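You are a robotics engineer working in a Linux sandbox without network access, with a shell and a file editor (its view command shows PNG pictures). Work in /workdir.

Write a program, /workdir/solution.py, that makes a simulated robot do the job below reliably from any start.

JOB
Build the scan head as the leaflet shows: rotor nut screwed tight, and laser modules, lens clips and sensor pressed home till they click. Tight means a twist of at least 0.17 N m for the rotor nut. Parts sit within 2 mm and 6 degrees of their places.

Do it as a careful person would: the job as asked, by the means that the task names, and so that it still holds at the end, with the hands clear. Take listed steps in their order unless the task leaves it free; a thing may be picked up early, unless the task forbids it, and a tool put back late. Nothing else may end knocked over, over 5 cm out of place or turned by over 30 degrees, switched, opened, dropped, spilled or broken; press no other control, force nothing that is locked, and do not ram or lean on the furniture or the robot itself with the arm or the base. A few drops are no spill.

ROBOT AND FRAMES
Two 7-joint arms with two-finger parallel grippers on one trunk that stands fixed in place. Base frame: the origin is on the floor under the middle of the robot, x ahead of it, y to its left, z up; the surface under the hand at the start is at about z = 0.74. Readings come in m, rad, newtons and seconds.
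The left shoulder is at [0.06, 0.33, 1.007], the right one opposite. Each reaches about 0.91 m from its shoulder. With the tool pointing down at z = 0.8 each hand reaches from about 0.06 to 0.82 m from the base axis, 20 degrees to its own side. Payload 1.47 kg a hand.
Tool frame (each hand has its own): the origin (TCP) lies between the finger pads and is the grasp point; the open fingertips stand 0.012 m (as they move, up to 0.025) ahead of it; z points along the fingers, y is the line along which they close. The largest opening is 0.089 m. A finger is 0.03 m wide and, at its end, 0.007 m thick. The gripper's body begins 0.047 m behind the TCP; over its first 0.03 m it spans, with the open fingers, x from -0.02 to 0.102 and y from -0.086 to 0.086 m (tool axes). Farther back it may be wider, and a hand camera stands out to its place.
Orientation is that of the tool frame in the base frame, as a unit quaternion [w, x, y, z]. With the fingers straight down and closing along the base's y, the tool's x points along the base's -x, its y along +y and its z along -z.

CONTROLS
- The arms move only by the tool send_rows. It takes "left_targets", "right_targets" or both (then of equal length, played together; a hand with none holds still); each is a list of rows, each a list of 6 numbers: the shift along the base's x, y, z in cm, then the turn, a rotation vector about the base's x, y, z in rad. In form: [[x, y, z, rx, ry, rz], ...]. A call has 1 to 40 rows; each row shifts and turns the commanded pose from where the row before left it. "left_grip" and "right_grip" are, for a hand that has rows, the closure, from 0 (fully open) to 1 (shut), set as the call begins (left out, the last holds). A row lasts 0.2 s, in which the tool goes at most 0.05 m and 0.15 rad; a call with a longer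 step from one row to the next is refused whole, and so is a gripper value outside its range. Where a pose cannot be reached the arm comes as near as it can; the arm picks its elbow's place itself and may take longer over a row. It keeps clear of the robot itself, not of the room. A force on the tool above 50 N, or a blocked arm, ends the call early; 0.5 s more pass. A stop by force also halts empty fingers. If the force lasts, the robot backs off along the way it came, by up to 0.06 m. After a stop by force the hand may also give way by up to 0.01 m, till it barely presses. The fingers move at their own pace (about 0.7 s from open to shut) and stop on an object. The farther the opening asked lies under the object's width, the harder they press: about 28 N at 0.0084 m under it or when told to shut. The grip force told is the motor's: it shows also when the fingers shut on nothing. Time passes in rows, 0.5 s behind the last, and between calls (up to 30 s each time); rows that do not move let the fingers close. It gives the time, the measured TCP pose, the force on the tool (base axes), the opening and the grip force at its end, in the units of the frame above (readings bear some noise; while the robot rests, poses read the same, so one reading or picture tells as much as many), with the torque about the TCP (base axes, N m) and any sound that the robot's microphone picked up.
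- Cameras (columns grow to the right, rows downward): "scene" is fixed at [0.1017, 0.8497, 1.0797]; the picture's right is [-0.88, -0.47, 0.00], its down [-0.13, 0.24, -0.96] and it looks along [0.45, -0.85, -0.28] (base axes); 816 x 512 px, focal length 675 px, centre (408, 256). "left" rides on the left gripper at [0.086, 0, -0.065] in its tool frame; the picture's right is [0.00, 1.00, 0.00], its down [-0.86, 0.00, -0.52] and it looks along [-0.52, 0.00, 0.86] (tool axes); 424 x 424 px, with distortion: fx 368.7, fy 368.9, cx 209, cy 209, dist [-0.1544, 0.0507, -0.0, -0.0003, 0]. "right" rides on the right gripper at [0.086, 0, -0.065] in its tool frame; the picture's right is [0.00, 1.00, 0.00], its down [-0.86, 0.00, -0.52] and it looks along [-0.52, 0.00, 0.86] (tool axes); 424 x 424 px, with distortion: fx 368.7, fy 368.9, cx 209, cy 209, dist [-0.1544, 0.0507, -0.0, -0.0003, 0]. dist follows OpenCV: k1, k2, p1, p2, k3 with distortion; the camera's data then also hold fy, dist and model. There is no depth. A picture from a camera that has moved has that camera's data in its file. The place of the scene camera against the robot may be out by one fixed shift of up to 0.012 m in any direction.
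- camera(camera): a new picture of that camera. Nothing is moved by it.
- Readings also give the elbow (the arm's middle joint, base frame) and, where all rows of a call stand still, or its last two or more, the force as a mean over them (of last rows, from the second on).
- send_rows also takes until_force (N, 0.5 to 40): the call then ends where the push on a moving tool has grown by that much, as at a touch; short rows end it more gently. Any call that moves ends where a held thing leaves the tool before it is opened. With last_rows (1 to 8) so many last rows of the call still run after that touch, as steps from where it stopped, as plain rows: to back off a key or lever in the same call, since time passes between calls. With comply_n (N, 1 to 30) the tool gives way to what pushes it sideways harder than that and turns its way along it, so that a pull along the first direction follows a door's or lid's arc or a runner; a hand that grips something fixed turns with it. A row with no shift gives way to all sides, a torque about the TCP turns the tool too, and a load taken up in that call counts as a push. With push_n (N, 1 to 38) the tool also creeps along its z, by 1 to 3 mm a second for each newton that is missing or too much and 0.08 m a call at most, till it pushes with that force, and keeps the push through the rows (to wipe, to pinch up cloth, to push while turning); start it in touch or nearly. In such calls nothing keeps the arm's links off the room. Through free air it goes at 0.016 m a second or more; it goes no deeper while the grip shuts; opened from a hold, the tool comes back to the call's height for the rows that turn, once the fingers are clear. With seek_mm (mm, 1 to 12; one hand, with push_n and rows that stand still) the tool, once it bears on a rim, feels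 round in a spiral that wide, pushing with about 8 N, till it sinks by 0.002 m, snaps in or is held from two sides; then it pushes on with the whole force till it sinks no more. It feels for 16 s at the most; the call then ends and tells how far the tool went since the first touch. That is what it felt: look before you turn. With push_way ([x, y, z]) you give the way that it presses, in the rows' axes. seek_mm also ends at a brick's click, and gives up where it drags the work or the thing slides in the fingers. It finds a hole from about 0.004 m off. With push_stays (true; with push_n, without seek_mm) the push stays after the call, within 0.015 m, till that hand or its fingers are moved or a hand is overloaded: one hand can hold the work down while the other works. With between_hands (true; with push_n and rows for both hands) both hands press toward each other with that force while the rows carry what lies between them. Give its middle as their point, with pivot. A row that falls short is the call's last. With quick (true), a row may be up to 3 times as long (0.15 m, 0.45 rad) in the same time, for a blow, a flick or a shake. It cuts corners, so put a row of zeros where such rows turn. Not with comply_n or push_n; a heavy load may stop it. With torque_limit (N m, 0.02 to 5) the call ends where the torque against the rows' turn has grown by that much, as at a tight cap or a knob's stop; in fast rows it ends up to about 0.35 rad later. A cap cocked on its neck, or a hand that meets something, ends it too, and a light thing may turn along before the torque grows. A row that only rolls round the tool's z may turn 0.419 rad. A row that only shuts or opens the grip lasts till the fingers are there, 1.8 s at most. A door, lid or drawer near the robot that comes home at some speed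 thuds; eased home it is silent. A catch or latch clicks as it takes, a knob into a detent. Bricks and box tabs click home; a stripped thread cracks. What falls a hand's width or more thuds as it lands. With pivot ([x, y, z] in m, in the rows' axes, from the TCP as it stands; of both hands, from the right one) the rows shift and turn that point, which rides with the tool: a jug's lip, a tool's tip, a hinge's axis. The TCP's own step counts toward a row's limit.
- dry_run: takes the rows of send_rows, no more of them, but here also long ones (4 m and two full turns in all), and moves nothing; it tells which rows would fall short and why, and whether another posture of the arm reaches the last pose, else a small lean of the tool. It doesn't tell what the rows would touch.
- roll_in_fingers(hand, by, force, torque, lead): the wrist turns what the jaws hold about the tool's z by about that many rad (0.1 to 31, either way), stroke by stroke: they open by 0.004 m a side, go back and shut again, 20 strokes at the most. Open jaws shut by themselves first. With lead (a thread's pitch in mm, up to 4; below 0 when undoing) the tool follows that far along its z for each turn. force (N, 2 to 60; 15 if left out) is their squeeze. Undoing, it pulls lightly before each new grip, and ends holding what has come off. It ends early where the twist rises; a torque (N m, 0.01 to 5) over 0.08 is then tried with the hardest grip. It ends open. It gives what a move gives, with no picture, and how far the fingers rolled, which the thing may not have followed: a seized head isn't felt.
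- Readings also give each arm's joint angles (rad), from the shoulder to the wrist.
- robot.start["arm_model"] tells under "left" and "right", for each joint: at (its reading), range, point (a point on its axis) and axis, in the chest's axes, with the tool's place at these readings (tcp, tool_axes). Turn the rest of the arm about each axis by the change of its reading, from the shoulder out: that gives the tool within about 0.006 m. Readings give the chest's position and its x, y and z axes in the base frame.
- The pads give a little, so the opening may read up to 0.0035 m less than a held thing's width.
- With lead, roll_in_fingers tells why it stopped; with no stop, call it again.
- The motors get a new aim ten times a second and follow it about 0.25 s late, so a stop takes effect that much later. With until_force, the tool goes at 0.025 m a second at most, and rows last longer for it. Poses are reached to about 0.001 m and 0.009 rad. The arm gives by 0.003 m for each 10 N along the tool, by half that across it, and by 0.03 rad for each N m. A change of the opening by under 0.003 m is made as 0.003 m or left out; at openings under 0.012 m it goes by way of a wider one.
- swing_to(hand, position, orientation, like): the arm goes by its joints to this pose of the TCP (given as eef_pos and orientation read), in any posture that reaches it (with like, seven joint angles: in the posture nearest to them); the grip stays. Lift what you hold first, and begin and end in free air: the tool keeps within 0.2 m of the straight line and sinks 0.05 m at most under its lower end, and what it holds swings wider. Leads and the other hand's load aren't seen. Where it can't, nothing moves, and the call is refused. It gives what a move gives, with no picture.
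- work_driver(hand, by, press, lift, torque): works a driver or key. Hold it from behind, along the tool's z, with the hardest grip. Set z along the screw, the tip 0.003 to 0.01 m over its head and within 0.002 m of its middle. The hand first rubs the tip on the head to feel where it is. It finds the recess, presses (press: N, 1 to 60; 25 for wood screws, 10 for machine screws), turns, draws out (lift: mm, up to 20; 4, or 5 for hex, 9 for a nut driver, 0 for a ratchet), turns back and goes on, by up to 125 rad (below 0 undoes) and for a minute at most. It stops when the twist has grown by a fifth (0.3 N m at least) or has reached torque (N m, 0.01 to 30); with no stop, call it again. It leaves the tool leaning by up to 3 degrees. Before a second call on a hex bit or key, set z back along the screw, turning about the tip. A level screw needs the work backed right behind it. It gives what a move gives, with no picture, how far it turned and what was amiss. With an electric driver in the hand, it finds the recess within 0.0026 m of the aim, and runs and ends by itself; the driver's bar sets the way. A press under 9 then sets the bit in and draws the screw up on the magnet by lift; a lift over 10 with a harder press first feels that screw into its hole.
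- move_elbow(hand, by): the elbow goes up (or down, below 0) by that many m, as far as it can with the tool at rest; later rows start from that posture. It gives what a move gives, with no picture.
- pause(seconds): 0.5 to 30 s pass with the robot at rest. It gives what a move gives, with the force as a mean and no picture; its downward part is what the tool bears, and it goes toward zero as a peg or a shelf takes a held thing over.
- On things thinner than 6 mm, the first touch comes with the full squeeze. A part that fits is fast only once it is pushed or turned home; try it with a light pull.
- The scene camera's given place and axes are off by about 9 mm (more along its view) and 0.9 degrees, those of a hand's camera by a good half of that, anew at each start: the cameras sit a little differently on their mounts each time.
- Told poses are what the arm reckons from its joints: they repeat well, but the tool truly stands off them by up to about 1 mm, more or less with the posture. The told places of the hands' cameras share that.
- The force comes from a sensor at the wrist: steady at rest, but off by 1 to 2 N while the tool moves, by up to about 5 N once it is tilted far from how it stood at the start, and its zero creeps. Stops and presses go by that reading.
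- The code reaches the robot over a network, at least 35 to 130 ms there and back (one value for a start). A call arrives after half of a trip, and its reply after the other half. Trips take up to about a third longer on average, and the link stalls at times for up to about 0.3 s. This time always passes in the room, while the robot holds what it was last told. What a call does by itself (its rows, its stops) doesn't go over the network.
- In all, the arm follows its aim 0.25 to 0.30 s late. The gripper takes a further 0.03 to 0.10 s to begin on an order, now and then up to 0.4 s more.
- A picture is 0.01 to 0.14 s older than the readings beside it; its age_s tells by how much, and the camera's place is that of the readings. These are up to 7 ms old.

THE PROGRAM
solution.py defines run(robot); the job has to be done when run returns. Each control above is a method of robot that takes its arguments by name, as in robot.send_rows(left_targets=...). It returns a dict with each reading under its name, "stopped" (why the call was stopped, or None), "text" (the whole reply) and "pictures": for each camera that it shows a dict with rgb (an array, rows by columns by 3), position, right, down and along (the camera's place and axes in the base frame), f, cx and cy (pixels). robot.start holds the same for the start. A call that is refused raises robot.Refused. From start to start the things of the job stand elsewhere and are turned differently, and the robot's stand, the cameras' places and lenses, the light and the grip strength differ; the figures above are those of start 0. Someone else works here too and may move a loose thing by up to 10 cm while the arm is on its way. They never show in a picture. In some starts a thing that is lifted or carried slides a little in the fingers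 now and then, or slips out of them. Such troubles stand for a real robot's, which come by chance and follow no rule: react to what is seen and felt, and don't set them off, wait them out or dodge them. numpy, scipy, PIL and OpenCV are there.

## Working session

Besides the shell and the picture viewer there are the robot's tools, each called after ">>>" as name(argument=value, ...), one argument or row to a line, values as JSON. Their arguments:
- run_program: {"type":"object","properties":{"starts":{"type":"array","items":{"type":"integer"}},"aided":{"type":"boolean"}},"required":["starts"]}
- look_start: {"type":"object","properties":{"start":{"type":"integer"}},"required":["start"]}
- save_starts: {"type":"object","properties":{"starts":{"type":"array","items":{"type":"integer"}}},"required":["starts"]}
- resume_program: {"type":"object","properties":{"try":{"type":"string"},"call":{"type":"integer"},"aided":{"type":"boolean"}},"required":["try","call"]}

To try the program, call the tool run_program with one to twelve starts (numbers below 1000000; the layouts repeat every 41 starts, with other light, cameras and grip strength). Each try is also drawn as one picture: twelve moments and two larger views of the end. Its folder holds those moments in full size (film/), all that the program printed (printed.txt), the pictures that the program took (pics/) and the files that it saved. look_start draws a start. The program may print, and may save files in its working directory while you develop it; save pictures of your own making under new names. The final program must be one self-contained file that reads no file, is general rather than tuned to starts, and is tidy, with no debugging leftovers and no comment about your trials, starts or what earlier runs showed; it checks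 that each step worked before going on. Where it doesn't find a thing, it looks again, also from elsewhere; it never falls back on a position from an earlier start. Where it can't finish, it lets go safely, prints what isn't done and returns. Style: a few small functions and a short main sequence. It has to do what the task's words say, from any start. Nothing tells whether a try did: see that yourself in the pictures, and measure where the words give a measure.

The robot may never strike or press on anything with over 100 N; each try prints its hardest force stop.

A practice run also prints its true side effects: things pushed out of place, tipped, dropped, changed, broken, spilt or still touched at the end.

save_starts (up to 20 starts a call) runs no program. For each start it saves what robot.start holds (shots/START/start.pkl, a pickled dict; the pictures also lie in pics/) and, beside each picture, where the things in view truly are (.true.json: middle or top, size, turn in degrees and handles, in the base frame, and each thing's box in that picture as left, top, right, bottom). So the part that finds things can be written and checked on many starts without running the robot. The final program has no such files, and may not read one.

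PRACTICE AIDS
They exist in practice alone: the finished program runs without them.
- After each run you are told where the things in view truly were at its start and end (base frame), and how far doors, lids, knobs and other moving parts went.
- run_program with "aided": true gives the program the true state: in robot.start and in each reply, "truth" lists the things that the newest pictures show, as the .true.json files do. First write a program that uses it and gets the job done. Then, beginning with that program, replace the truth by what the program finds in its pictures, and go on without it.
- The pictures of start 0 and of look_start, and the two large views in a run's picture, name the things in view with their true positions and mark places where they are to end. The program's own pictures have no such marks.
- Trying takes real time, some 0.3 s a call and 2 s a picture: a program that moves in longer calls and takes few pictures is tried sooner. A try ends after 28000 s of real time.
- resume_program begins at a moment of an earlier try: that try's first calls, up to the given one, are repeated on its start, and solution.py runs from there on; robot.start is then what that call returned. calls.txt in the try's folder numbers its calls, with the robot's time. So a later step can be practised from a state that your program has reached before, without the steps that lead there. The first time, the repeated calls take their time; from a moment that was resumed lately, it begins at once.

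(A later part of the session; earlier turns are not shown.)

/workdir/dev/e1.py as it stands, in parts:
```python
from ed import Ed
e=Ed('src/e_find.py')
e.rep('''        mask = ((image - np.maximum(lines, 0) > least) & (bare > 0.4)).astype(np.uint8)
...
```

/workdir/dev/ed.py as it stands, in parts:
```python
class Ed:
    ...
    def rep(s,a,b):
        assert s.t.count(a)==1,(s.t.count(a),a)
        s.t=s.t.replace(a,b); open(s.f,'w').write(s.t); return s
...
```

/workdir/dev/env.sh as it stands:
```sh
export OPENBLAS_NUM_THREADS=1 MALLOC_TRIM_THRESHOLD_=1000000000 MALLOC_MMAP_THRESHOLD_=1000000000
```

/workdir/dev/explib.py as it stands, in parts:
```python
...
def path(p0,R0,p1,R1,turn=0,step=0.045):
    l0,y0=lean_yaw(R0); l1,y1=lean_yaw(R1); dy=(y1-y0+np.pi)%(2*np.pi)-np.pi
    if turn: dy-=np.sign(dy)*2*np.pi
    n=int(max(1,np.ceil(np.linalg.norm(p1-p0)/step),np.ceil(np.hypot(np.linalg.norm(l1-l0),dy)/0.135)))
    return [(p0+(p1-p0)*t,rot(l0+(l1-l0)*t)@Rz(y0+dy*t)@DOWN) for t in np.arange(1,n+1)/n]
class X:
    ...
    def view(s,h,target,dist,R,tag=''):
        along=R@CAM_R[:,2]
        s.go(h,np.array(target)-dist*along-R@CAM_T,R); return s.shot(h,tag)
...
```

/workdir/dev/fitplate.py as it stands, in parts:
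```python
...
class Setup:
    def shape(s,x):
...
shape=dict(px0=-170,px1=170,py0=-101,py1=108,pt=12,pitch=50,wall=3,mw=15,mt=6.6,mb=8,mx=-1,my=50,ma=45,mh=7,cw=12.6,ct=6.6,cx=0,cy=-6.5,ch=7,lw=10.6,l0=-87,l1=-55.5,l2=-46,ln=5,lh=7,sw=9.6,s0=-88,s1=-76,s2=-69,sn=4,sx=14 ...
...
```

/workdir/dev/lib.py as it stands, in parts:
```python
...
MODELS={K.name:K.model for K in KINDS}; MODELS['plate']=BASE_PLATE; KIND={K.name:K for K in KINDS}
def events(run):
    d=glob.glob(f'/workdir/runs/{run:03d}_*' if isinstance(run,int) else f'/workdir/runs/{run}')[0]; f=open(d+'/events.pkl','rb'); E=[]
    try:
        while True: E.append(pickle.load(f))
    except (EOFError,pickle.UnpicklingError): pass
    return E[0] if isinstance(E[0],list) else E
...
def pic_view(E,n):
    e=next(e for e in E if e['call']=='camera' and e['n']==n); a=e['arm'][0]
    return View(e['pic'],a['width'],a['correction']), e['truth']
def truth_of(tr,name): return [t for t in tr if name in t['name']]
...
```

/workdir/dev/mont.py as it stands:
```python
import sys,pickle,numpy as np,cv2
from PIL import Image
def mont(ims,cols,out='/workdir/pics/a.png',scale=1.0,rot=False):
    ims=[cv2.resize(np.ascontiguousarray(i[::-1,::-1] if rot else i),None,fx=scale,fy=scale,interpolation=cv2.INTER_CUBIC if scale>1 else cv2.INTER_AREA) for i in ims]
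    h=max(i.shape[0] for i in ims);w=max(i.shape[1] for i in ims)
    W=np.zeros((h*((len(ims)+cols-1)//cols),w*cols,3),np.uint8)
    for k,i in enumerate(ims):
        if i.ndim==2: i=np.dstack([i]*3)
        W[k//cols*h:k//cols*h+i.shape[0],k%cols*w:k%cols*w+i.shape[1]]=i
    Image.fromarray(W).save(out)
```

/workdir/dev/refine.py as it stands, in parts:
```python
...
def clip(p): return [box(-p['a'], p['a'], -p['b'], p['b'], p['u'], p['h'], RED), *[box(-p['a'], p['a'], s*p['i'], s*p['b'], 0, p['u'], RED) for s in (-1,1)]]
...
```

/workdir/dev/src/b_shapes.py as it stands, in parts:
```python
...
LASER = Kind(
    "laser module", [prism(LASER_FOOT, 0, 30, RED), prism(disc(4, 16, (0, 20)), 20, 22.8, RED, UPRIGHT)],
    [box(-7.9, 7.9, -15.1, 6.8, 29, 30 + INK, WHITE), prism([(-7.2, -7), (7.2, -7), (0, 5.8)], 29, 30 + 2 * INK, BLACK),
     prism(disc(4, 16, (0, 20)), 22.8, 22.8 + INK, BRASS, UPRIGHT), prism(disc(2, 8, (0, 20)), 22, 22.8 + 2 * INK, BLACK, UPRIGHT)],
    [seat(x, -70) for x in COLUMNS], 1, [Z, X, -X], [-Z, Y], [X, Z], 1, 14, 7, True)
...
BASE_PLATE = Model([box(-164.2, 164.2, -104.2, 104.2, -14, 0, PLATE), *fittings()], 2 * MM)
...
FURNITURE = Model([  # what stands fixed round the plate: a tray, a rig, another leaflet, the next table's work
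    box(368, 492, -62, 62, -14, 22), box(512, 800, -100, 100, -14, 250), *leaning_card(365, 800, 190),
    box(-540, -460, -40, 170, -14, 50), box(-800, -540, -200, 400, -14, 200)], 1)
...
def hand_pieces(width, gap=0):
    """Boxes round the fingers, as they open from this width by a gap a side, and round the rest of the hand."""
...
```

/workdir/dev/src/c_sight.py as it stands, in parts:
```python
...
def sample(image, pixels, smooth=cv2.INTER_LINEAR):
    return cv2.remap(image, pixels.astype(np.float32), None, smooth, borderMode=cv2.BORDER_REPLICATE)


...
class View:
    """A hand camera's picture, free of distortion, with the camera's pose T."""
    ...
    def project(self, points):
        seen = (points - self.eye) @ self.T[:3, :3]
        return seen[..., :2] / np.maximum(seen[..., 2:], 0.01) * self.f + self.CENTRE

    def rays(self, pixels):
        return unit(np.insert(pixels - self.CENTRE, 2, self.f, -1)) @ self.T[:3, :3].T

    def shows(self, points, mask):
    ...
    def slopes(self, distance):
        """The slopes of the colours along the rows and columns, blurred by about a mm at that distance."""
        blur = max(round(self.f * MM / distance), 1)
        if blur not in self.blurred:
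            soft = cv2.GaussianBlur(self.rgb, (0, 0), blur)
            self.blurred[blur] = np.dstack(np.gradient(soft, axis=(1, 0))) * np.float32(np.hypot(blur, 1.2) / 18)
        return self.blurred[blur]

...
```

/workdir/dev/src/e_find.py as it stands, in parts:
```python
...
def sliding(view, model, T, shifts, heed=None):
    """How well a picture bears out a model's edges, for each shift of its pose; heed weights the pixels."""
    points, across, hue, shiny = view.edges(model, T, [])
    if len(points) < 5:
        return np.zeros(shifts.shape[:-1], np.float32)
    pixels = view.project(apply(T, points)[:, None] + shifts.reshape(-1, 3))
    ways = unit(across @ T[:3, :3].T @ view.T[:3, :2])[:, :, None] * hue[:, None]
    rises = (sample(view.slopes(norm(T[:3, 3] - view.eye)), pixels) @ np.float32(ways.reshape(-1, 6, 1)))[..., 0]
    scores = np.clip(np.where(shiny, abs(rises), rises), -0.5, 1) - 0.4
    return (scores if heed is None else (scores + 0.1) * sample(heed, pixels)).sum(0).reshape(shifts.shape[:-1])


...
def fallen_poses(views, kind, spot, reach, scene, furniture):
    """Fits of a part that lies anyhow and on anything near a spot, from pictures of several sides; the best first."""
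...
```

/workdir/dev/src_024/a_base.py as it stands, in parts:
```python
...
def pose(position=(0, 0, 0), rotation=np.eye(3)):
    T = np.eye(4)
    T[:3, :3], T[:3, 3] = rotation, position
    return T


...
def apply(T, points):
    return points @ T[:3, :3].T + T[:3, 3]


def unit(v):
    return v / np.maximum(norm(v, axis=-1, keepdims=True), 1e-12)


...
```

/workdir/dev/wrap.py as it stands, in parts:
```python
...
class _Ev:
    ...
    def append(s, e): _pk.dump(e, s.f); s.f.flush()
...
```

```bash
cd /workdir/runs; python3 - <<'E'
import os,glob
for d in sorted(glob.glob('026_*')):
    t=sorted(os.path.getmtime(f) for f in glob.glob(d+'/pics/*.png'))
    g=sorted((round(b-a) for a,b in zip(t,t[1:])),reverse=True)[:4]
    print(d,len(t),g, round(t[-1]-t[0]), os.path.exists(d+'/.link'))
E
ls -la --time-style=full-iso 026_start34/.link | tail -5; cd ../dev; cat t31.py | head -40; ls cache
```

```text
026_start33 137 [0, 0, 0, 0] 0 False
026_start34 89 [0, 0, 0, 0] 0 True
026_start35 81 [0, 0, 0, 0] 0 True
026_start36 141 [0, 0, 0, 0] 0 False
026_start37 123 [0, 0, 0, 0] 0 False
026_start38 150 [0, 0, 0, 0] 0 False
026_start39 141 [0, 0, 0, 0] 0 False
026_start41 150 [0, 0, 0, 0] 0 False
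026_start42 171 [0, 0, 0, 0] 0 False
026_start43 138 [0, 0, 0, 0] 0 False
026_start44 105 [0, 0, 0, 0] 0 True
026_start45 137 [0, 0, 0, 0] 0 False
-rw-r--r-- 1 agent agent   373 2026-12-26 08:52:47.496184064 +0000 call97
-rw-r--r-- 1 agent agent   116 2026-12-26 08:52:48.085522299 +0000 call98
-rw-r--r-- 1 agent agent    61 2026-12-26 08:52:48.442700303 +0000 call99
-rw-r--r-- 1 agent agent     5 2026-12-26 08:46:25.696811660 +0000 pid
-rw-r--r-- 1 agent agent     0 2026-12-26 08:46:29.312733079 +0000 up
from lib import *
import re
def hunts(run):
    E=events(run); L=open(f'/workdir/runs/{run}/log.txt').read().split('\n'); out=[]
    cams={e['n']:e for e in E if e['call']=='camera'}; fits=[e for e in E if e['call']=='fit' and e['caller']=='plate_seen']
    for i,l in enumerate(L):
        m=re.match(r" *> hunt \['(.*)'\] n=(\d+)",l)
        if not m: continue
        j=next(j for j in range(i,len(L)) if 'HUNT' in L[j]); pics=[int(re.search(r'pic#(\d+)',x)[1]) for x in L[i:j] if 'fit[plate_seen]' in x]
        if len(pics)<2: continue
        out.append(dict(run=run,kind=m[1],n=int(m[2]),reach=float(re.search(r' (0\.\d+) ',L[j])[1]),line=L[j].strip(),cams=[cams[p] for p in cams if int(m[2])<p<=pics[0]],fits=[f for f in fits if f['pic']==pics[0]]))
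    return out
def setup(h):
    views=[]; plate=h['fits'][0]['T0']
    for c,f in zip(h['cams'],h['fits']):
        v=View(c['pic'],f['width'],inv(f['told'])@f['cam'])
        if f['share']>.6: v.T=plate@inv(f['T'])@v.T
        views.append(v)
    spot=np.mean([v.told[:3,3]+.25*v.told[:3,2] for v in views],0)
    scene=[(BASE_PLATE,plate)]+[(MODELS[n],T) for n,T in h['fits'][0]['others']]
    S=pickle.load(open(f"/workdir/runs/{h['run']}/states.pkl",'rb')); st=S[min(S)]
    return views,spot,scene,[(FURNITURE,plate)]+[(LEAFLET,T) for T in st['leaflets']]
def zoom(v,c,r=.03,px=200):
    u=v.project(np.array(c)); rp=r*v.f/norm(c-v.eye); z=px/2/rp
    return cv2.warpAffine(np.clip(v.rgb,0,255).astype('u1'),np.array([[z,0,px/2-z*u[0]],[0,z,px/2-z*u[1]]]),(px,px),flags=cv2.INTER_CUBIC)
if __name__=='__main__':
    ims=[]
    for run,n,c,r in (('024_start21',790,(.4618,-.1753,.758),.025),('024_start25',None,(.554,-.055,.758),.025),('024_start22',610,(.56,-.294,.756),.04),('024_start26',None,(.612,-.123,.774),.04),('024_start24',-1,(.692,-.218,.747),.03)):
        H=hunts(run); name={'024_start25':'clamp','024_start26':'polygon','024_start24':'lens clip'}.get(run)
        h=next(h for h in H if h['n']==n or name and h['kind'].startswith(name)); views=setup(h)[0]
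        ims+=[zoom(v,np.array(c),r,220) for v in views]
    mont(ims,4)
021_start3.pkl
021_start4.pkl
021_start5.pkl
021_start6.pkl
021_start7.pkl
021_start8.pkl
022_start10.pkl
022_start11.pkl
022_start12.pkl
022_start13.pkl
022_start14.pkl
022_start9.pkl
023_start15.pkl
023_start16.pkl
023_start17.pkl
023_start18.pkl
023_start19.pkl
023_start20.pkl
024_start21.pkl
024_start22.pkl
024_start23.pkl
024_start24.pkl
024_start25.pkl
024_start26.pkl
025_start27.pkl
025_start28.pkl
025_start29.pkl
025_start30.pkl
025_start31.pkl
025_start32.pkl
h1.pkl
hard31.pkl
nohold0.pkl
nohold1.pkl
picks_022_start10.pkl
picks_022_start11.pkl
picks_022_start12.pkl
picks_022_start13.pkl
picks_022_start14.pkl
picks_022_start9.pkl
picks_023_start15.pkl
picks_023_start16.pkl
picks_023_start17.pkl
picks_023_start18.pkl
picks_023_start19.pkl
picks_023_start20.pkl
picks_024_start21.pkl
picks_024_start22.pkl
picks_024_start23.pkl
picks_024_start24.pkl
picks_024_start25.pkl
picks_024_start26.pkl
picks_025_start27.pkl
picks_025_start28.pkl
picks_025_start29.pkl
picks_025_start30.pkl
picks_025_start31.pkl
picks_025_start32.pkl
```

```bash
cd /workdir/dev; . ./env.sh; cat > t56.py <<'E'
from t31 import *
import cProfile,pstats,resource
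def last_hunt(run):
    E=events(run); cams=[e for e in E if e['call']=='camera'][-4:]; fits=[e for e in E if e['call']=='fit' and e['caller']=='plate_seen'][-4:]
    views=[]; plate=fits[0]['T0']
    for c,f in zip(cams,fits):
        v=View(c['pic'],f['width'],inv(f['told'])@f['cam'])
        if f['share']>.6: v.T=plate@inv(f['T'])@v.T
        views.append(v)
    spot=np.mean([v.told[:3,3]+.25*v.told[:3,2] for v in views],0)
    scene=[(BASE_PLATE,plate)]+[(MODELS[n],T) for n,T in fits[0]['others']]
    return views,spot,scene,[(FURNITURE,plate)],cams[-1]['truth']
if __name__=='__main__':
  for run in sys.argv[1:]:
    views,spot,scene,furn,tr=last_hunt(run)
    pr=cProfile.Profile(); t=time.process_time(); pr.enable(); r=fallen_poses(views,LASER,spot,.09,scene,furn); pr.disable()
    print(run,spot,time.process_time()-t,[round(f.evidence,1) for f in r[:4]],apply(r[0].T,LASER.middle)*1e3,[t['centre'] for t in truth_of(tr,'laser')])
    pstats.Stats(pr).sort_stats('tottime').print_stats(6)
E
python t56.py 026_start34 2>&1 | cut -c1-200 | grep -v '^$'; unset OPENBLAS_NUM_THREADS MALLOC_TRIM_THRESHOLD_ MALLOC_MMAP_THRESHOLD_;  python t56.py 026_start34 2>&1 | cut -c1-200| grep -v '^$'
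```

```text
026_start34 [0.57 0.3  0.77] 31.798430920999998 [np.float64(7.6), np.float64(7.5), np.float64(5.8), np.float64(5.6)] [523.91 340.36 749.59] [[0.531, 0.065, 0.769], [0.531, 0.115, 0.769], [0.522, 0.34,
         798436 function calls in 26.653 seconds
   Ordered by: internal time
   List reduced from 205 to 6 due to restriction <6>
   ncalls  tottime  percall  cumtime  percall filename:lineno(function)
     2424   10.492    0.004   10.498    0.004 <string>:387(project)
     3744    6.091    0.002    6.091    0.002 {remap}
      800    4.996    0.006   24.546    0.031 <string>:678(sliding)
    10872    1.548    0.000    1.548    0.000 {method 'astype' of 'numpy.ndarray' objects}
      992    0.988    0.001    1.452    0.001 <string>:316(cast)
    43590    0.399    0.000    0.399    0.000 {method 'reduce' of 'numpy.ufunc' objects}
026_start34 [0.57 0.3  0.77] 37.085363772 [np.float64(7.6), np.float64(7.5), np.float64(5.8), np.float64(5.6)] [523.91 340.36 749.59] [[0.531, 0.065, 0.769], [0.531, 0.115, 0.769], [0.522, 0.34, 0.75]
         798436 function calls in 30.943 seconds
   Ordered by: internal time
   List reduced from 205 to 6 due to restriction <6>
   ncalls  tottime  percall  cumtime  percall filename:lineno(function)
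     2424   12.747    0.005   12.755    0.005 <string>:387(project)
     3744    7.315    0.002    7.315    0.002 {remap}
      800    5.489    0.007   28.757    0.036 <string>:678(sliding)
    10872    1.684    0.000    1.684    0.000 {method 'astype' of 'numpy.ndarray' objects}
      992    1.003    0.001    1.479    0.001 <string>:316(cast)
    43590    0.412    0.000    0.412    0.000 {method 'reduce' of 'numpy.ufunc' objects}
```

```bash
cd /workdir/dev; . ./env.sh; cat > /tmp/b.py <<'E'
import numpy as np,cv2,time
cv2.setNumThreads(0)
N,M=200,5329; rng=np.random.default_rng(0)
img=rng.random((464,464,6)).astype('f4'); heed=rng.random((464,464)).astype('f4')
g=np.stack(np.meshgrid(np.arange(73),np.arange(73)),-1).reshape(-1,2)*3.7+80
px=(g[None]+rng.random((N,1,2))*40).astype('f4'); w=rng.random((N,6)).astype('f4')
def T(n,f):
    t=time.process_time()
    for _ in range(10): r=f()
    print(n,round((time.process_time()-t)*100,1),'ms'); return r
s=T('lin',lambda:cv2.remap(img,px,None,cv2.INTER_LINEAR,borderMode=cv2.BORDER_REPLICATE))
T('near',lambda:cv2.remap(img,px,None,cv2.INTER_NEAREST,borderMode=cv2.BORDER_REPLICATE))
T('heed lin',lambda:cv2.remap(heed,px,None,cv2.INTER_LINEAR,borderMode=cv2.BORDER_REPLICATE))
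T('heed near',lambda:cv2.remap(heed,px,None,cv2.INTER_NEAREST,borderMode=cv2.BORDER_REPLICATE))
T('matmul',lambda:s@w[:,:,None]); T('einsum',lambda:np.einsum('nmc,nc->nm',s,w))
a=rng.random((3,N,1)).astype('f4')+1; b=rng.random((3,1,M)).astype('f4')
def proj():
    seen=a+b; return cv2.merge(list(seen[:2]*(368/seen[2])+231.5))
T('proj',proj)
def idx():
    seen=a+b; u,v=(seen[:2]*(100/seen[2])+232).astype(np.int32).clip(0,463); return v*464+u
i=T('idx',idx); T('take',lambda:img.reshape(-1,6).take(i,0)); T('take1',lambda:heed.take(i))
print(cv2.__version__,np.__version__)
E
python /tmp/b.py; cat t32.py | head -30; cat t44.py
```

```text
lin 41.8 ms
near 21.6 ms
heed lin 7.5 ms
heed near 2.2 ms
matmul 2.8 ms
einsum 6.6 ms
proj 6.6 ms
idx 9.6 ms
take 35.1 ms
take1 2.2 ms
4.12.0 2.3.5
from t31 import *
def show(h,top=4):
    views,spot,scene,furn=setup(h); k=KIND[h['kind']]; t=time.time()
    F=fallen_poses(views,k,spot,h['reach'],scene,furn)
    print(h['run'],h['n'],h['kind'],h['reach'],'spot',(spot*1e3).round(),round(time.time()-t),'s')
    for f in F[:top]: print('    ev %.1f share %.2f/%d'%(f.evidence,f.share,f.expected),(apply(f.T,k.middle)*1e3).round(),f.T[2,:3].round(2))
    return F
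if __name__=='__main__':
  for run,name,idx in (('024_start21','clamp',(0,1,2)),('024_start24','lens clip',(0,1)),('024_start23','lens clip',(0,)),('024_start26','laser',(3,4)),('024_start21','collim',(0,)),('024_start24','sensor',(0,1))):
    H=[h for h in hunts(run) if h['kind'].startswith(name)]
    for i in idx: show(H[i],5)
# regression of guesses / pick fits.  usage: t44.py kinds(comma) [patchfile] ; runs fixed
import sys,glob,pickle,time,os
src=''.join(open(f).read() for f in sorted(glob.glob('/workdir/dev/src/[a-y]_*.py')))
if len(sys.argv)>2:
    import variants
    for name in sys.argv[2].split('+'):
        for a,b in variants.V[name]:
            assert a in src,a; src=src.replace(a,b)
exec(src); L=open('lib.py').read(); exec(L[L.index('from mont'):])
runs=os.environ.get('RUNS','023_start19 024_start23 024_start26 025_start31 024_start25 025_start32').split()
R={}; t=time.time()
for run in runs:
    for c in pickle.load(open(f'cache/picks_{run}.pkl','rb'))[0]:
        f=c['fit']; k=KIND[f['model']]
        if sys.argv[1]!='all' and not any(x in k.name for x in sys.argv[1].split(',')): continue
        others=[(MODELS[n],T) for n,T in f['others']]; mk=lambda e: View(e['pic'],e['arm'][0]['width'],e['arm'][0]['correction'])
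        up=int(np.argmax([u@f['T'][2,:3] for u in k.rests+k.falls])); r=R.setdefault((k.name,up),dict(share=[],ev=[],lead=[],err=[],bad=[]))
        g=fit(k.model,f['T0'],[mk(c['pick'])],others,RESTING,(8,5,3,2)); r['share'].append(g.share)
        mid=apply(g.T,k.middle); tr=c['pick']['truth'] and min(c['pick']['truth'],key=lambda t:norm(mid-t['centre']))
        if tr and norm(mid-tr['centre'])<.006: r['err'].append(norm((mid-tr['centre'])[:2])*1e3)
        for e in c['looks'][:1]:
            G=guesses(mk(e),mid+(.003,-.002,0),[k],others,True)
            right=[x.evidence for x in G if k.alike(x.T,f['T'],.004)]; wrong=[x.evidence for x in G if not k.alike(x.T,f['T'],.004)]
            r['ev'].append(max(right+[-1])); r['lead'].append(r['ev'][-1]-max(wrong+[0]))
            if r['ev'][-1]<1.7 or r['lead'][-1]<0: r['bad'].append((run[-2:],e['n']))
q=lambda x:np.percentile(x,[0,10,50]).round(2).tolist() if len(x) else None
for key,r in sorted(R.items()): print(key,len(r['share']),'share',q(r['share']),'ev',q(r['ev']),'lead',q(r['lead']),'err',r['err'] and round(np.mean(r['err']),2),'bad',len(r['bad']),r['bad'][:3])
if 'laser' in sys.argv[1]:
    out=[]
    for e in pickle.load(open('cache/hard31.pkl','rb')):
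        G=guesses(mk(e),np.array([.5495,.3565,.761]),[LASER],[],True); out.append([(round(float(g.evidence),1),int(np.argmax([u@g.T[2,:3] for u in LASER.rests+LASER.falls])),round(np.degrees(np.arctan2(g.T[1,2],g.T[0,2])))) for g in G[:2]])
    print(out)
print(round(time.time()-t),'s')
```

```bash
cd /workdir/dev; . ./env.sh; cat >> /tmp/b.py <<'E'
for c in (2,3,4):
    im=np.ascontiguousarray(img[...,:c])
    T(f'lin{c}',lambda:cv2.remap(im,px,None,cv2.INTER_LINEAR,borderMode=cv2.BORDER_REPLICATE))
    T(f'near{c}',lambda:cv2.remap(im,px,None,cv2.INTER_NEAREST,borderMode=cv2.BORDER_REPLICATE))
    T(f'nearconst{c}',lambda:cv2.remap(im,px,None,cv2.INTER_NEAREST))
T('near6const',lambda:cv2.remap(img,px,None,cv2.INTER_NEAREST))
def loop():
    out=np.empty((N,M),'f4')
    for n in range(N):
        out[n]=cv2.remap(img,px[n:n+1],None,cv2.INTER_NEAREST,borderMode=cv2.BORDER_REPLICATE)[0]@w[n]
T('loop',loop)
def loop2():
    out=np.empty((N,M),'f4')
    for n in range(0,N,8):
        out[n:n+8]=(cv2.remap(img,px[n:n+8],None,cv2.INTER_LINEAR,borderMode=cv2.BORDER_REPLICATE)@w[n:n+8,:,None])[...,0]
T('loop8lin',loop2)
E
python /tmp/b.py | tail -13; env | grep -i "malloc\|blas"
```

```text
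4.12.0 2.3.5
lin2 10.9 ms
near2 5.5 ms
nearconst2 5.6 ms
lin3 13.0 ms
near3 5.2 ms
nearconst3 5.4 ms
lin4 14.5 ms
near4 6.1 ms
nearconst4 6.1 ms
near6const 8.1 ms
loop 10.6 ms
loop8lin 26.6 ms
OPENBLAS_NUM_THREADS=1
MALLOC_TRIM_THRESHOLD_=1000000000
MALLOC_MMAP_THRESHOLD_=1000000000
```

```bash
cd /workdir/dev; . ./env.sh; cp -r src src_026; (python t44.py all > /tmp/before44 2>&1 & python t32.py > /tmp/before32 2>&1; wait); cat > /tmp/e.py <<'E'
from ed import Ed
e=Ed('src/c_sight.py')
e.rep("return cv2.remap(image, pixels.astype(np.float32), None,","return cv2.remap(image, np.asarray(pixels, np.float32), None,")
e.rep("""    def rays(self, pixels):
        return unit(np.insert(pixels - self.CENTRE, 2, self.f, -1)) @ self.T[:3, :3].T
""","""    def sweep(self, points, shifts):
        \"\"\"The pixel on which each of the points falls with each of the shifts.\"\"\"
        points, shifts = (np.float32(v @ self.T[:3, :3]).T.copy() for v in (points - self.eye, shifts))
        seen = points[:, :, None] + shifts[:, None]
        return cv2.merge(list(seen[:2] * (np.float32(self.f) / np.maximum(seen[2], 0.01)) + self.CENTRE))
""")
e=Ed('src/e_find.py')
e.rep("""    pixels = view.project(apply(T, points)[:, None] + shifts.reshape(-1, 3))
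    ways = unit(across @ T[:3, :3].T @ view.T[:3, :2])[:, :, None] * hue[:, None]
    rises = (sample(view.slopes(norm(T[:3, 3] - view.eye)), pixels) @ np.float32(ways.reshape(-1, 6, 1)))[..., 0]
    scores = np.clip(np.where(shiny, abs(rises), rises), -0.5, 1) - 0.4
    return (scores if heed is None else (scores + 0.1) * sample(heed, pixels)).sum(0).reshape(shifts.shape[:-1])
""","""    pixels = view.sweep(apply(T, points), shifts.reshape(-1, 3))
    ways = np.float32(unit(across @ T[:3, :3].T @ view.T[:3, :2])[:, :, None] * hue[:, None]).reshape(-1, 6)
    rises = np.einsum("psw,pw->ps", sample(view.slopes(norm(T[:3, 3] - view.eye)), pixels, cv2.INTER_NEAREST), ways)
    scores = np.clip(np.where(shiny, abs(rises), rises), -0.5, 1) - 0.4
    if heed is not None:
        scores = (scores + 0.1) * sample(heed, pixels, cv2.INTER_NEAREST)
    return scores.sum(0).reshape(shifts.shape[:-1])
""")
E
grep -n "\.rays(" src/*.py; PYTHONPATH=. python /tmp/e.py; python t56.py 026_start34 2>&1 | cut -c1-200 | grep -v '^$'
```

```text
026_start34 [0.57 0.3  0.77] 25.59669147 [np.float64(7.6), np.float64(7.6), np.float64(5.8), np.float64(5.6)] [523.91 340.37 749.59] [[0.531, 0.065, 0.769], [0.531, 0.115, 0.769], [0.522, 0.34, 0.75],
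         809089 function calls in 20.538 seconds
   Ordered by: internal time
   List reduced from 211 to 6 due to restriction <6>
   ncalls  tottime  percall  cumtime  percall filename:lineno(function)
     3744    5.910    0.002    5.910    0.002 {remap}
      800    3.886    0.005    4.404    0.006 <string>:391(sweep)
      800    3.180    0.004    3.180    0.004 {built-in method numpy._core._multiarray_umath.c_einsum}
      800    1.522    0.002   17.834    0.022 <string>:681(sliding)
      992    1.238    0.001    1.780    0.002 <string>:316(cast)
    34650    0.613    0.000    0.613    0.000 {built-in method numpy.asarray}
```

```bash
cd /workdir/dev; . ./env.sh; (python t44.py all > /tmp/after44 2>&1 & python t32.py > /tmp/after32 2>&1; wait); paste -d'\n' /tmp/before44 /tmp/after44 | cut -c1-170; echo; paste -d'|' <(grep -A1 '^024' /tmp/before32 | grep -v '^--' | cut -c1-85) <(grep -A1 '^024' /tmp/after32 | grep -v '^--'| cut -c1-85)
```

```text
('beam mirror', 0) 41 share [0.71, 0.87, 0.97] ev [-1.0, -1.0, 4.95] lead [-3.61, -1.16, 3.93] err 0.8 bad 6 [('19', 579), ('19', 617), ('19', 686)]
('beam mirror', 0) 41 share [0.71, 0.87, 0.97] ev [-1.0, -1.0, 4.95] lead [-3.61, -1.16, 3.93] err 0.8 bad 6 [('19', 579), ('19', 617), ('19', 686)]
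('beam mirror', 3) 1 share [0.91, 0.91, 0.91] ev [7.34, 7.34, 7.34] lead [7.11, 7.11, 7.11] err 0.44 bad 0 []
('beam mirror', 3) 1 share [0.91, 0.91, 0.91] ev [7.34, 7.34, 7.34] lead [7.11, 7.11, 7.11] err 0.44 bad 0 []
('clamp ring', 0) 6 share [0.61, 0.63, 0.65] ev [2.41, 2.56, 2.9] lead [2.41, 2.56, 2.9] err 0.65 bad 0 []
('clamp ring', 0) 6 share [0.61, 0.63, 0.65] ev [2.41, 2.6, 2.9] lead [2.41, 2.6, 2.9] err 0.65 bad 0 []
('collimator lens', 0) 30 share [0.93, 0.94, 0.99] ev [4.31, 5.01, 5.67] lead [1.05, 1.77, 3.11] err 0.97 bad 0 []
('collimator lens', 0) 30 share [0.93, 0.94, 0.99] ev [4.31, 5.01, 5.67] lead [1.05, 1.77, 3.12] err 0.97 bad 0 []
('collimator lens', 3) 1 share [0.74, 0.74, 0.74] ev [2.83, 2.83, 2.83] lead [0.82, 0.82, 0.82] err 1.8 bad 0 []
('collimator lens', 3) 1 share [0.74, 0.74, 0.74] ev [2.83, 2.83, 2.83] lead [0.82, 0.82, 0.82] err 1.8 bad 0 []
('laser module', 0) 25 share [0.7, 0.73, 0.77] ev [5.25, 5.75, 6.52] lead [2.16, 2.43, 3.52] err 0.65 bad 0 []
('laser module', 0) 25 share [0.7, 0.73, 0.77] ev [5.25, 5.75, 6.52] lead [2.16, 2.43, 3.55] err 0.65 bad 0 []
('laser module', 1) 33 share [0.61, 0.67, 0.73] ev [1.39, 3.21, 4.88] lead [0.55, 1.28, 2.03] err 0.68 bad 1 [('32', 263)]
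('laser module', 1) 33 share [0.61, 0.67, 0.73] ev [1.39, 3.21, 4.83] lead [0.55, 1.2, 2.03] err 0.68 bad 1 [('32', 263)]
('laser module', 2) 6 share [0.68, 0.69, 0.74] ev [3.71, 3.95, 4.63] lead [-1.42, 0.14, 2.42] err 0.55 bad 1 [('26', 208)]
('laser module', 2) 6 share [0.68, 0.69, 0.74] ev [3.71, 3.95, 4.61] lead [-1.47, 0.12, 2.42] err 0.55 bad 1 [('26', 208)]
('laser module', 3) 4 share [0.58, 0.59, 0.61] ev [3.45, 3.62, 4.04] lead [2.48, 2.71, 3.66] err 0.75 bad 0 []
('laser module', 3) 4 share [0.58, 0.59, 0.61] ev [3.49, 3.65, 4.04] lead [2.48, 2.73, 3.68] err 0.75 bad 0 []
('laser module', 4) 32 share [0.69, 0.78, 0.84] ev [3.79, 4.02, 5.23] lead [1.72, 2.77, 3.67] err 0.67 bad 0 []
('laser module', 4) 32 share [0.69, 0.78, 0.84] ev [3.79, 4.05, 5.23] lead [1.72, 2.82, 3.66] err 0.67 bad 0 []
('lens clip', 0) 9 share [0.7, 0.7, 0.75] ev [1.93, 2.02, 3.0] lead [1.93, 2.02, 2.88] err 0.71 bad 0 []
('lens clip', 0) 9 share [0.7, 0.7, 0.75] ev [1.93, 2.02, 3.0] lead [1.93, 2.02, 2.88] err 0.71 bad 0 []
('lens clip', 1) 14 share [0.8, 0.83, 0.94] ev [4.87, 5.0, 5.09] lead [4.87, 5.0, 5.09] err 0.6 bad 0 []
('lens clip', 1) 14 share [0.8, 0.83, 0.94] ev [4.87, 5.0, 5.09] lead [4.87, 5.0, 5.09] err 0.6 bad 0 []
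('lens clip', 2) 2 share [0.88, 0.89, 0.92] ev [4.5, 4.51, 4.55] lead [4.5, 4.51, 4.55] err 1.37 bad 0 []
('lens clip', 2) 2 share [0.88, 0.89, 0.92] ev [4.5, 4.51, 4.55] lead [4.5, 4.51, 4.55] err 1.37 bad 0 []
('lens clip', 3) 2 share [0.85, 0.86, 0.92] ev [4.69, 4.71, 4.79] lead [2.27, 2.53, 3.57] err 2.25 bad 0 []
('lens clip', 3) 2 share [0.85, 0.86, 0.92] ev [4.69, 4.71, 4.79] lead [2.27, 2.53, 3.57] err 2.25 bad 0 []
('long scan lens', 0) 7 share [0.93, 0.94, 0.99] ev [6.71, 6.8, 6.92] lead [6.71, 6.8, 6.92] err 0.79 bad 0 []
('long scan lens', 0) 7 share [0.93, 0.94, 0.99] ev [6.71, 6.8, 6.92] lead [6.71, 6.8, 6.92] err 0.79 bad 0 []
('long scan lens', 1) 1 share [0.78, 0.78, 0.78] ev [5.74, 5.74, 5.74] lead [5.74, 5.74, 5.74] err 1.62 bad 0 []
('long scan lens', 1) 1 share [0.78, 0.78, 0.78] ev [5.74, 5.74, 5.74] lead [5.74, 5.74, 5.74] err 1.62 bad 0 []
('long scan lens', 2) 1 share [0.0, 0.0, 0.0] ev [2.38, 2.38, 2.38] lead [2.38, 2.38, 2.38] err 0.87 bad 0 []
('long scan lens', 2) 1 share [0.0, 0.0, 0.0] ev [2.37, 2.37, 2.37] lead [2.37, 2.37, 2.37] err 0.87 bad 0 []
('polygon mirror', 0) 5 share [0.79, 0.81, 0.82] ev [5.96, 6.25, 6.93] lead [5.96, 6.25, 6.93] err 0.55 bad 0 []
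('polygon mirror', 0) 5 share [0.79, 0.81, 0.82] ev [5.96, 6.25, 6.93] lead [4.07, 4.82, 6.69] err 0.55 bad 0 []
('rotor nut', 0) 5 share [0.88, 0.93, 1.0] ev [4.8, 4.8, 4.8] lead [4.8, 4.8, 4.8] err 0.95 bad 0 []
('rotor nut', 0) 5 share [0.88, 0.93, 1.0] ev [4.8, 4.8, 4.8] lead [4.8, 4.8, 4.8] err 0.95 bad 0 []
('sensor', 0) 4 share [0.79, 0.81, 0.88] ev [4.59, 4.67, 5.3] lead [2.1, 2.58, 4.17] err [] bad 0 []
('sensor', 0) 4 share [0.79, 0.81, 0.88] ev [4.34, 4.5, 5.3] lead [1.41, 1.62, 2.62] err [] bad 0 []
('sensor', 1) 8 share [0.65, 0.73, 0.94] ev [3.76, 4.29, 4.88] lead [0.47, 0.52, 0.77] err 0.45 bad 0 []
('sensor', 1) 8 share [0.65, 0.73, 0.94] ev [3.76, 4.29, 4.88] lead [0.54, 0.58, 0.77] err 0.45 bad 0 []
('sensor', 2) 2 share [0.74, 0.76, 0.84] ev [4.63, 4.68, 4.9] lead [0.42, 0.45, 0.58] err [] bad 0 []
('sensor', 2) 2 share [0.74, 0.76, 0.84] ev [4.63, 4.68, 4.9] lead [0.42, 0.45, 0.58] err [] bad 0 []
306 s
199 s

024_start21 775 clamp ring 0.09 spot [ 521. -195.  767.] 5 s|024_start21 775 clamp ring 0.09 spot [ 521. -195.  767.] 4 s
    ev 10.3 share 0.99/308 [ 462. -175.  758.] [0.06 0.02 1.  ]|    ev 10.4 share 0.99/310 [ 462. -175.  758.] [0.06 0.   1.  ]
024_start21 790 clamp ring 0.025 spot [ 462. -176.  767.] 3 s|024_start21 790 clamp ring 0.025 spot [ 462. -176.  767.] 3 s
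    ev 10.5 share 0.96/353 [ 462. -175.  757.] [0.08 0.01 1.  ]|    ev 10.5 share 0.96/353 [ 462. -175.  757.] [0.08 0.01 1.  ]
024_start21 807 clamp ring 0.025 spot [ 462. -175.  767.] 3 s|024_start21 807 clamp ring 0.025 spot [ 462. -175.  767.] 3 s
    ev 10.1 share 0.93/361 [ 462. -175.  757.] [0.06 0.02 1.  ]|    ev 10.1 share 0.93/361 [ 462. -175.  757.] [0.06 0.02 1.  ]
024_start24 625 lens clip 0.09 spot [ 673. -222.  767.] 12 s|024_start24 625 lens clip 0.09 spot [ 673. -222.  767.] 7 s
    ev 10.1 share 0.96/324 [ 695. -216.  747.] [ 1.   -0.01  0.04]|    ev 10.1 share 0.96/324 [ 695. -216.  747.] [ 1.   -0.01  0.04]
024_start24 654 lens clip 0.1 spot [ 673. -223.  768.] 12 s|024_start24 654 lens clip 0.1 spot [ 673. -223.  768.] 7 s
    ev 9.9 share 0.98/297 [ 696. -216.  747.] [ 1.   -0.01 -0.01]|    ev 9.9 share 0.98/297 [ 696. -216.  747.] [ 1.   -0.01 -0.01]
024_start23 908 lens clip 0.09 spot [ 469. -103.  767.] 14 s|024_start23 908 lens clip 0.09 spot [ 469. -103.  767.] 7 s
    ev 1.5 share 0.55/103 [ 415. -111.  754.] [ 1.   -0.05 -0.04]|    ev 2.0 share 0.62/83 [483. -86. 767.] [-0.01  0.27 -0.96]
024_start26 506 laser module 0.09 spot [658. 334. 767.] 56 s|024_start26 506 laser module 0.09 spot [658. 334. 767.] 24 s
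    ev 6.2 share 0.73/358 [594. 381. 753.] [ 0.   -0.04 -1.  ]|    ev 6.2 share 0.73/358 [594. 381. 753.] [ 0.   -0.04 -1.  ]
024_start26 594 laser module 0.09 spot [476. 281. 767.] 64 s|024_start26 594 laser module 0.09 spot [476. 281. 767.] 25 s
    ev 8.4 share 0.78/496 [477. 282. 760.] [-0.01  1.    0.  ]|    ev 8.4 share 0.78/496 [477. 282. 760.] [-0.01  1.    0.  ]
024_start21 242 collimator lens 0.09 spot [547.  22. 767.] 15 s|024_start21 242 collimator lens 0.09 spot [547.  22. 767.] 6 s
    ev 4.8 share 0.68/301 [522.  80. 744.] [-0.13  0.98  0.17]|    ev 4.8 share 0.68/301 [522.  80. 744.] [-0.13  0.98  0.17]
024_start24 918 sensor 0.09 spot [ 526. -291.  767.] 31 s|024_start24 918 sensor 0.09 spot [ 526. -291.  767.] 12 s
    ev 4.0 share 0.68/203 [ 612. -350.  739.] [-0.98  0.21 -0.05]|    ev 4.0 share 0.68/203 [ 612. -350.  739.] [-0.98  0.21 -0.05]
024_start24 926 sensor 0.025 spot [ 607. -351.  768.] 10 s|024_start24 926 sensor 0.025 spot [ 607. -351.  768.] 4 s
    ev 9.4 share 0.98/262 [ 611. -348.  749.] [-1. -0.  0.]|    ev 9.4 share 0.98/262 [ 611. -348.  749.] [-1. -0.  0.]
```

```bash
cd /workdir/runs; for s in 34 44 45; do echo "== $s"; grep -B7 -A1 "TROUBLE pick" 026_start$s/log.txt | cut -c1-250; done
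```

```text
== 34
  > pick ['left', 'laser module'] n=361 real=1532 cpu=238
   #362 send l 1 {'left_grip': 0.55} t=766 p=[586.7 300.1 847.5] F=[ 0.  -0.3 -0.9] M=[ 0.04 -0.01  0.01] w=40.0  
   #364 send l 1 {'until_force': 8} t=770 p=[568.1 290.4 805.7] F=[ 0.2 -0.3 -0.8] M=[ 0.06 -0.03  0.05] w=40.0  
   fit[pick] pic#365 share=0.72/162 moved=[-0.16  0.54 -0.03  0.35 -0.21  0.3 ] truth-prior=[-0.29 -0.33  0.54] tilt=90 yaw=-127.0
   #366 send l 2 {'until_force': 5} t=772 p=[568.7 290.7 770. ] F=[ 0.1 -0.4 -0.7] M=[ 0.07 -0.03  0.05] w=40.0  
   #367 send l 1 {'left_grip': 1.0} t=773 p=[569.  290.5 771. ] F=[ 0.3 -0.2 -0.8] M=[0.04 0.   0.05] w=0.0  
   #368 send l 1 {'left_grip': 0.55} t=774 p=[569.  290.5 771. ] F=[ 0.3 -0.2 -0.9] M=[0.06 0.   0.05] w=40.0  
   TROUBLE pick the fingers missed a laser module
  > inspect ['laser module'] n=369 real=1538 cpu=238
== 44
   step ('left', 'lean', 65, 25, 'w', 0.03, 'place', None, 0.09, 'at [389.3  246.85 749.72] up [1. 0. 0.] to [613.2 377.  760. ]')
  > pick ['left', 'laser module'] n=240 real=798 cpu=120
   #241 send l 1 {'left_grip': 0.55} t=477 p=[382.9 257.8 847.1] F=[-0.1  0.5 -0.5] M=[-0.07 -0.01 -0.02] w=40.0  
   #244 send l 2 {'until_force': 8} t=487 p=[393.4 260.3 801.2] F=[0.3 0.6 0.5] M=[ 0.01  0.02 -0.05] w=40.0  
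   fit[pick] pic#245 share=0.69/118 moved=[-0.11 -0.36  0.11 -0.08  0.04 -0.02] truth-prior=[-0.3   0.15  0.28] tilt=90 yaw=72.0
   #246 send l 2 {'until_force': 5} t=489 p=[393.6 260.  775.1] F=[0.6 0.7 1.1] M=[ 0.07  0.05 -0.1 ] w=40.0 STOP the force on the tool changed by as much as was asked 
   #247 send l 1 {'left_grip': 0.55} t=490 p=[393.5 260.  775.3] F=[0.8 0.6 0.7] M=[ 0.02  0.06 -0.12] w=40.0  
   TROUBLE pick the fingers missed a laser module
  > inspect ['laser module'] n=248 real=807 cpu=120
--
  > inspect ['laser module'] n=308 real=1112 cpu=166
  > next_step ['laser module'] n=310 real=1132 cpu=169
   step ('left', 'lean', 65, 25, 'w', 0.03, 'place', None, 0.09, 'at [654.26 262.09 749.51] up [1. 0. 0.] to [561.24 279.46 760.  ]')
  > pick ['left', 'laser module'] n=310 real=1153 cpu=172
   #311 send l 1 {'left_grip': 0.55} t=643 p=[649.2 250.8 847.5] F=[ 0.5  0.4 -0.1] M=[-0.06  0.07 -0.02] w=40.0  
   #314 send l 1 {'until_force': 8} t=648 p=[648.7 274.6 800.9] F=[-0.1 -0.6  0.5] M=[0.09 0.04 0.03] w=40.0  
   fit[pick] pic#315 share=0.01/118 moved=[ 0.16 -0.32  0.    0.    0.    1.41] 
   TROUBLE pick a laser module doesn't lie as it seemed to
  > inspect ['laser module'] n=315 real=1158 cpu=173
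== 45
   step ('right', 'lean', 65, 25, 'w', 0.0298, 'place', None, 0.36, 'at [ 403.44 -219.17  746.85] up [ 1. -0.  0.] to [ 482.41 -198.19  740.  ]')
  > pick ['right', 'lens clip'] n=570 real=2433 cpu=273
   #571 send r 1 {'right_grip': 0.55} t=1307 p=[ 411.9 -228.4  846.7] F=[ 0.6 -0.3  0.5] M=[0.04 0.08 0.02] w=39.6  
   #574 send r 1 {'until_force': 8} t=1316 p=[ 411.1 -198.2  802.1] F=[ 0.3 -0.1  0.6] M=[ 0.09 -0.04 -0.02] w=39.6  
   fit[pick] pic#575 share=0.93/75 moved=[-0.13  0.51 -0.28  0.01  0.01  0.64] 
   #576 send r 2 {'until_force': 5} t=1319 p=[ 410.7 -197.6  775.1] F=[ 0.5 -0.3  0.9] M=[ 0.12 -0.04 -0.05] w=39.6 STOP the force on the tool changed by as much as was asked 
   #577 send r 1 {'right_grip': 0.55} t=1321 p=[ 410.6 -197.8  775. ] F=[ 0.3 -0.3  0.8] M=[ 0.13 -0.05 -0.03] w=39.6  
   TROUBLE pick the fingers missed a lens clip
  > inspect ['lens clip'] n=578 real=2448 cpu=273
--
   step ('left', 'lean', 65, 25, 'w', 0.0298, 'place', None, 0.36, 'at [ 403.42 -218.7   746.86] up [ 1.  0. -0.] to [ 474.81 -216.27  740.  ]')
  > pick ['left', 'lens clip'] n=590 real=2514 cpu=283
   #591 send l 1 {'left_grip': 0.55} t=1397 p=[ 269.8  579.8 1049.9] F=[-0.5  0.3 -0.3] M=[-0.05 -0.08  0.  ] w=39.9  
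   #597 send l 1 {'until_force': 8} t=1412 p=[ 410.  -197.5  801.9] F=[-0.4 -0.8 -1.5] M=[-0.16  0.03  0.02] w=39.9  
   fit[pick] pic#598 share=0.97/82 moved=[ 0.32 -0.48 -0.18 -0.   -0.02 -0.03] truth-prior=[-0.42 -0.3   0.14] tilt=90 yaw=-109.0
   #599 send l 2 {'until_force': 5} t=1415 p=[ 410.8 -197.9  776. ] F=[-0.7  0.  -0.3] M=[-0.04  0.    0.07] w=39.9 STOP the force on the tool changed by as much as was asked 
   #600 send l 1 {'left_grip': 0.55} t=1416 p=[ 410.8 -197.9  776.1] F=[-0.3 -0.5 -0.9] M=[-0.11  0.02  0.02] w=39.9  
   TROUBLE pick the fingers missed a lens clip
  > inspect ['lens clip'] n=601 real=2528 cpu=284
```

```bash
cd /workdir/dev; . ./env.sh; cat > t57.py <<'E'
from lib import *
ims=[]
for run,n,npk in (('026_start45',576,575),('026_start44',246,245)):
    E=events(run); e=next(e for e in E if e['n']==n and e['call']=='send_rows'); side=e['side']; r=e['reply']
    T=pose(r[side+'_eef_pos'],Rotation.from_quat(np.roll(r[side+'_orientation'],-1)).as_matrix()); print(run,T[:3],r['text'][:700],e['args'],sep='\n')
    tr=next(e for e in E if e['n']==npk and e['call']=='camera')['truth']
    cams=[c for c in E if c['call']=='camera' and c['n']<=npk+6][-4:]
    for c in cams:
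        v,tr=pic_view(E,c['n']); im=np.clip(v.rgb,0,255).astype('u1').copy()
        f,h=hand_pieces(.04)
        for rings,_ in f+h:
            P=apply(T,rings.reshape(-1,3)); 
            if ((P-v.eye)@v.T[:3,2]).min()>0.05: cv2.polylines(im,[cv2.convexHull(v.project(P).astype(np.int32))],True,(0,255,255),1)
        ims.append(cv2.resize(im,(380,380)))
    for t in tr or []:
        q=apply(inv(T),np.array(t['centre']))
        if norm(q)<.2: print('   ',t['name'],t['centre'],q*1e3)
mont(ims,4)
E
python t57.py
```

```text
026_start45
[[-0.14 -0.94 -0.3   0.41]
 [-0.41  0.33 -0.85 -0.2 ]
 [ 0.9   0.   -0.43  0.78]]
clock: 1319.4
left_eef_pos: [0.2697, 0.5799, 1.0499]
left_orientation: [0.0, 0.434, 0.901, 0.002]
left_contact_force: [-0.5, 0.2, -0.5]
left_wrist_torque: [-0.04, -0.09, 0.0]
left_width: 0.0299
left_grasp_force: 0.1
left_joint angles: [-0.857, -0.525, -0.012, 2.292, -0.007, 1.372, 1.377]
left_elbow: [-0.0068, 0.2539, 1.2871]
right_eef_pos: [0.4107, -0.1976, 0.7751]
right_orientation: [-0.437, -0.491, 0.688, -0.309]
right_contact_force: [0.5, -0.3, 0.9]
right_wrist_torque: [0.12, -0.04, -0.05]
right_width: 0.0396
right_grasp_force: 0.1
right_joint angles: [0.712, 0.782, -0.028, 1.737, -0.48, 1.67, 2.813]
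right_elbow: [0.245, -0.1718, 1.1778]
right joints allow a turn about the tool's z of: [1
{'right_targets': [[-0.05, 0.06, -0.72, 0.0, 0.0, 0.011], [0.0, 0.0, -2.8, 0.0, 0.0, 0.0]], 'until_force': 5}
    long scan lens [0.526, -0.071, 0.767] [ -74.38  -67.52 -138.91]
    lens clip [0.525, -0.111, 0.775] [ -50.8   -79.64 -107.89]
026_start44
[[-0.11 -0.97 -0.24  0.39]
 [-0.41  0.26 -0.87  0.26]
 [ 0.91 -0.   -0.42  0.78]]
clock: 489.1
left_eef_pos: [0.3936, 0.26, 0.7751]
left_orientation: [-0.426, -0.512, 0.67, -0.327]
left_contact_force: [0.6, 0.7, 1.1]
left_wrist_torque: [0.07, 0.05, -0.1]
left_width: 0.04
left_grasp_force: 0.1
left_joint angles: [-0.346, 0.504, 0.019, 2.274, 0.874, 1.344, -2.833]
left_elbow: [0.237, 0.3929, 1.2381]
right_eef_pos: [0.2702, -0.58, 1.05]
right_orientation: [0.001, -0.435, 0.9, 0.0]
right_contact_force: [0.1, 0.7, -0.2]
right_wrist_torque: [-0.1, 0.01, 0.01]
right_width: 0.0221
right_grasp_force: 0.1
right_joint angles: [-0.859, -0.524, -0.01, 2.29, -0.003, 1.374, 1.374]
right_elbow: [-0.006, -0.254, 1.2872]
left joints allow a turn about the tool's z of: [0.175, -6.109]
chest
{'left_targets': [[-0.01, -0.03, -0.69, -0.001, 0.001, -0.0], [-0.0, -0.0, -2.8, -0.0, -0.0, -0.0]], 'until_force': 5}
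    collimator lens [0.49, 0.165, 0.77] [  23.29 -117.87   62.51]
    beam mirror [0.545, 0.165, 0.771] [  18.02 -170.96   49.1 ]
    collimator lens [0.49, 0.115, 0.77] [  43.67 -130.95  106.25]
    laser module [0.389, 0.247, 0.75] [-16.93   1.09  23.07]
    laser module [0.433, 0.347, 0.75] [-62.64 -15.23 -74.8 ]
```

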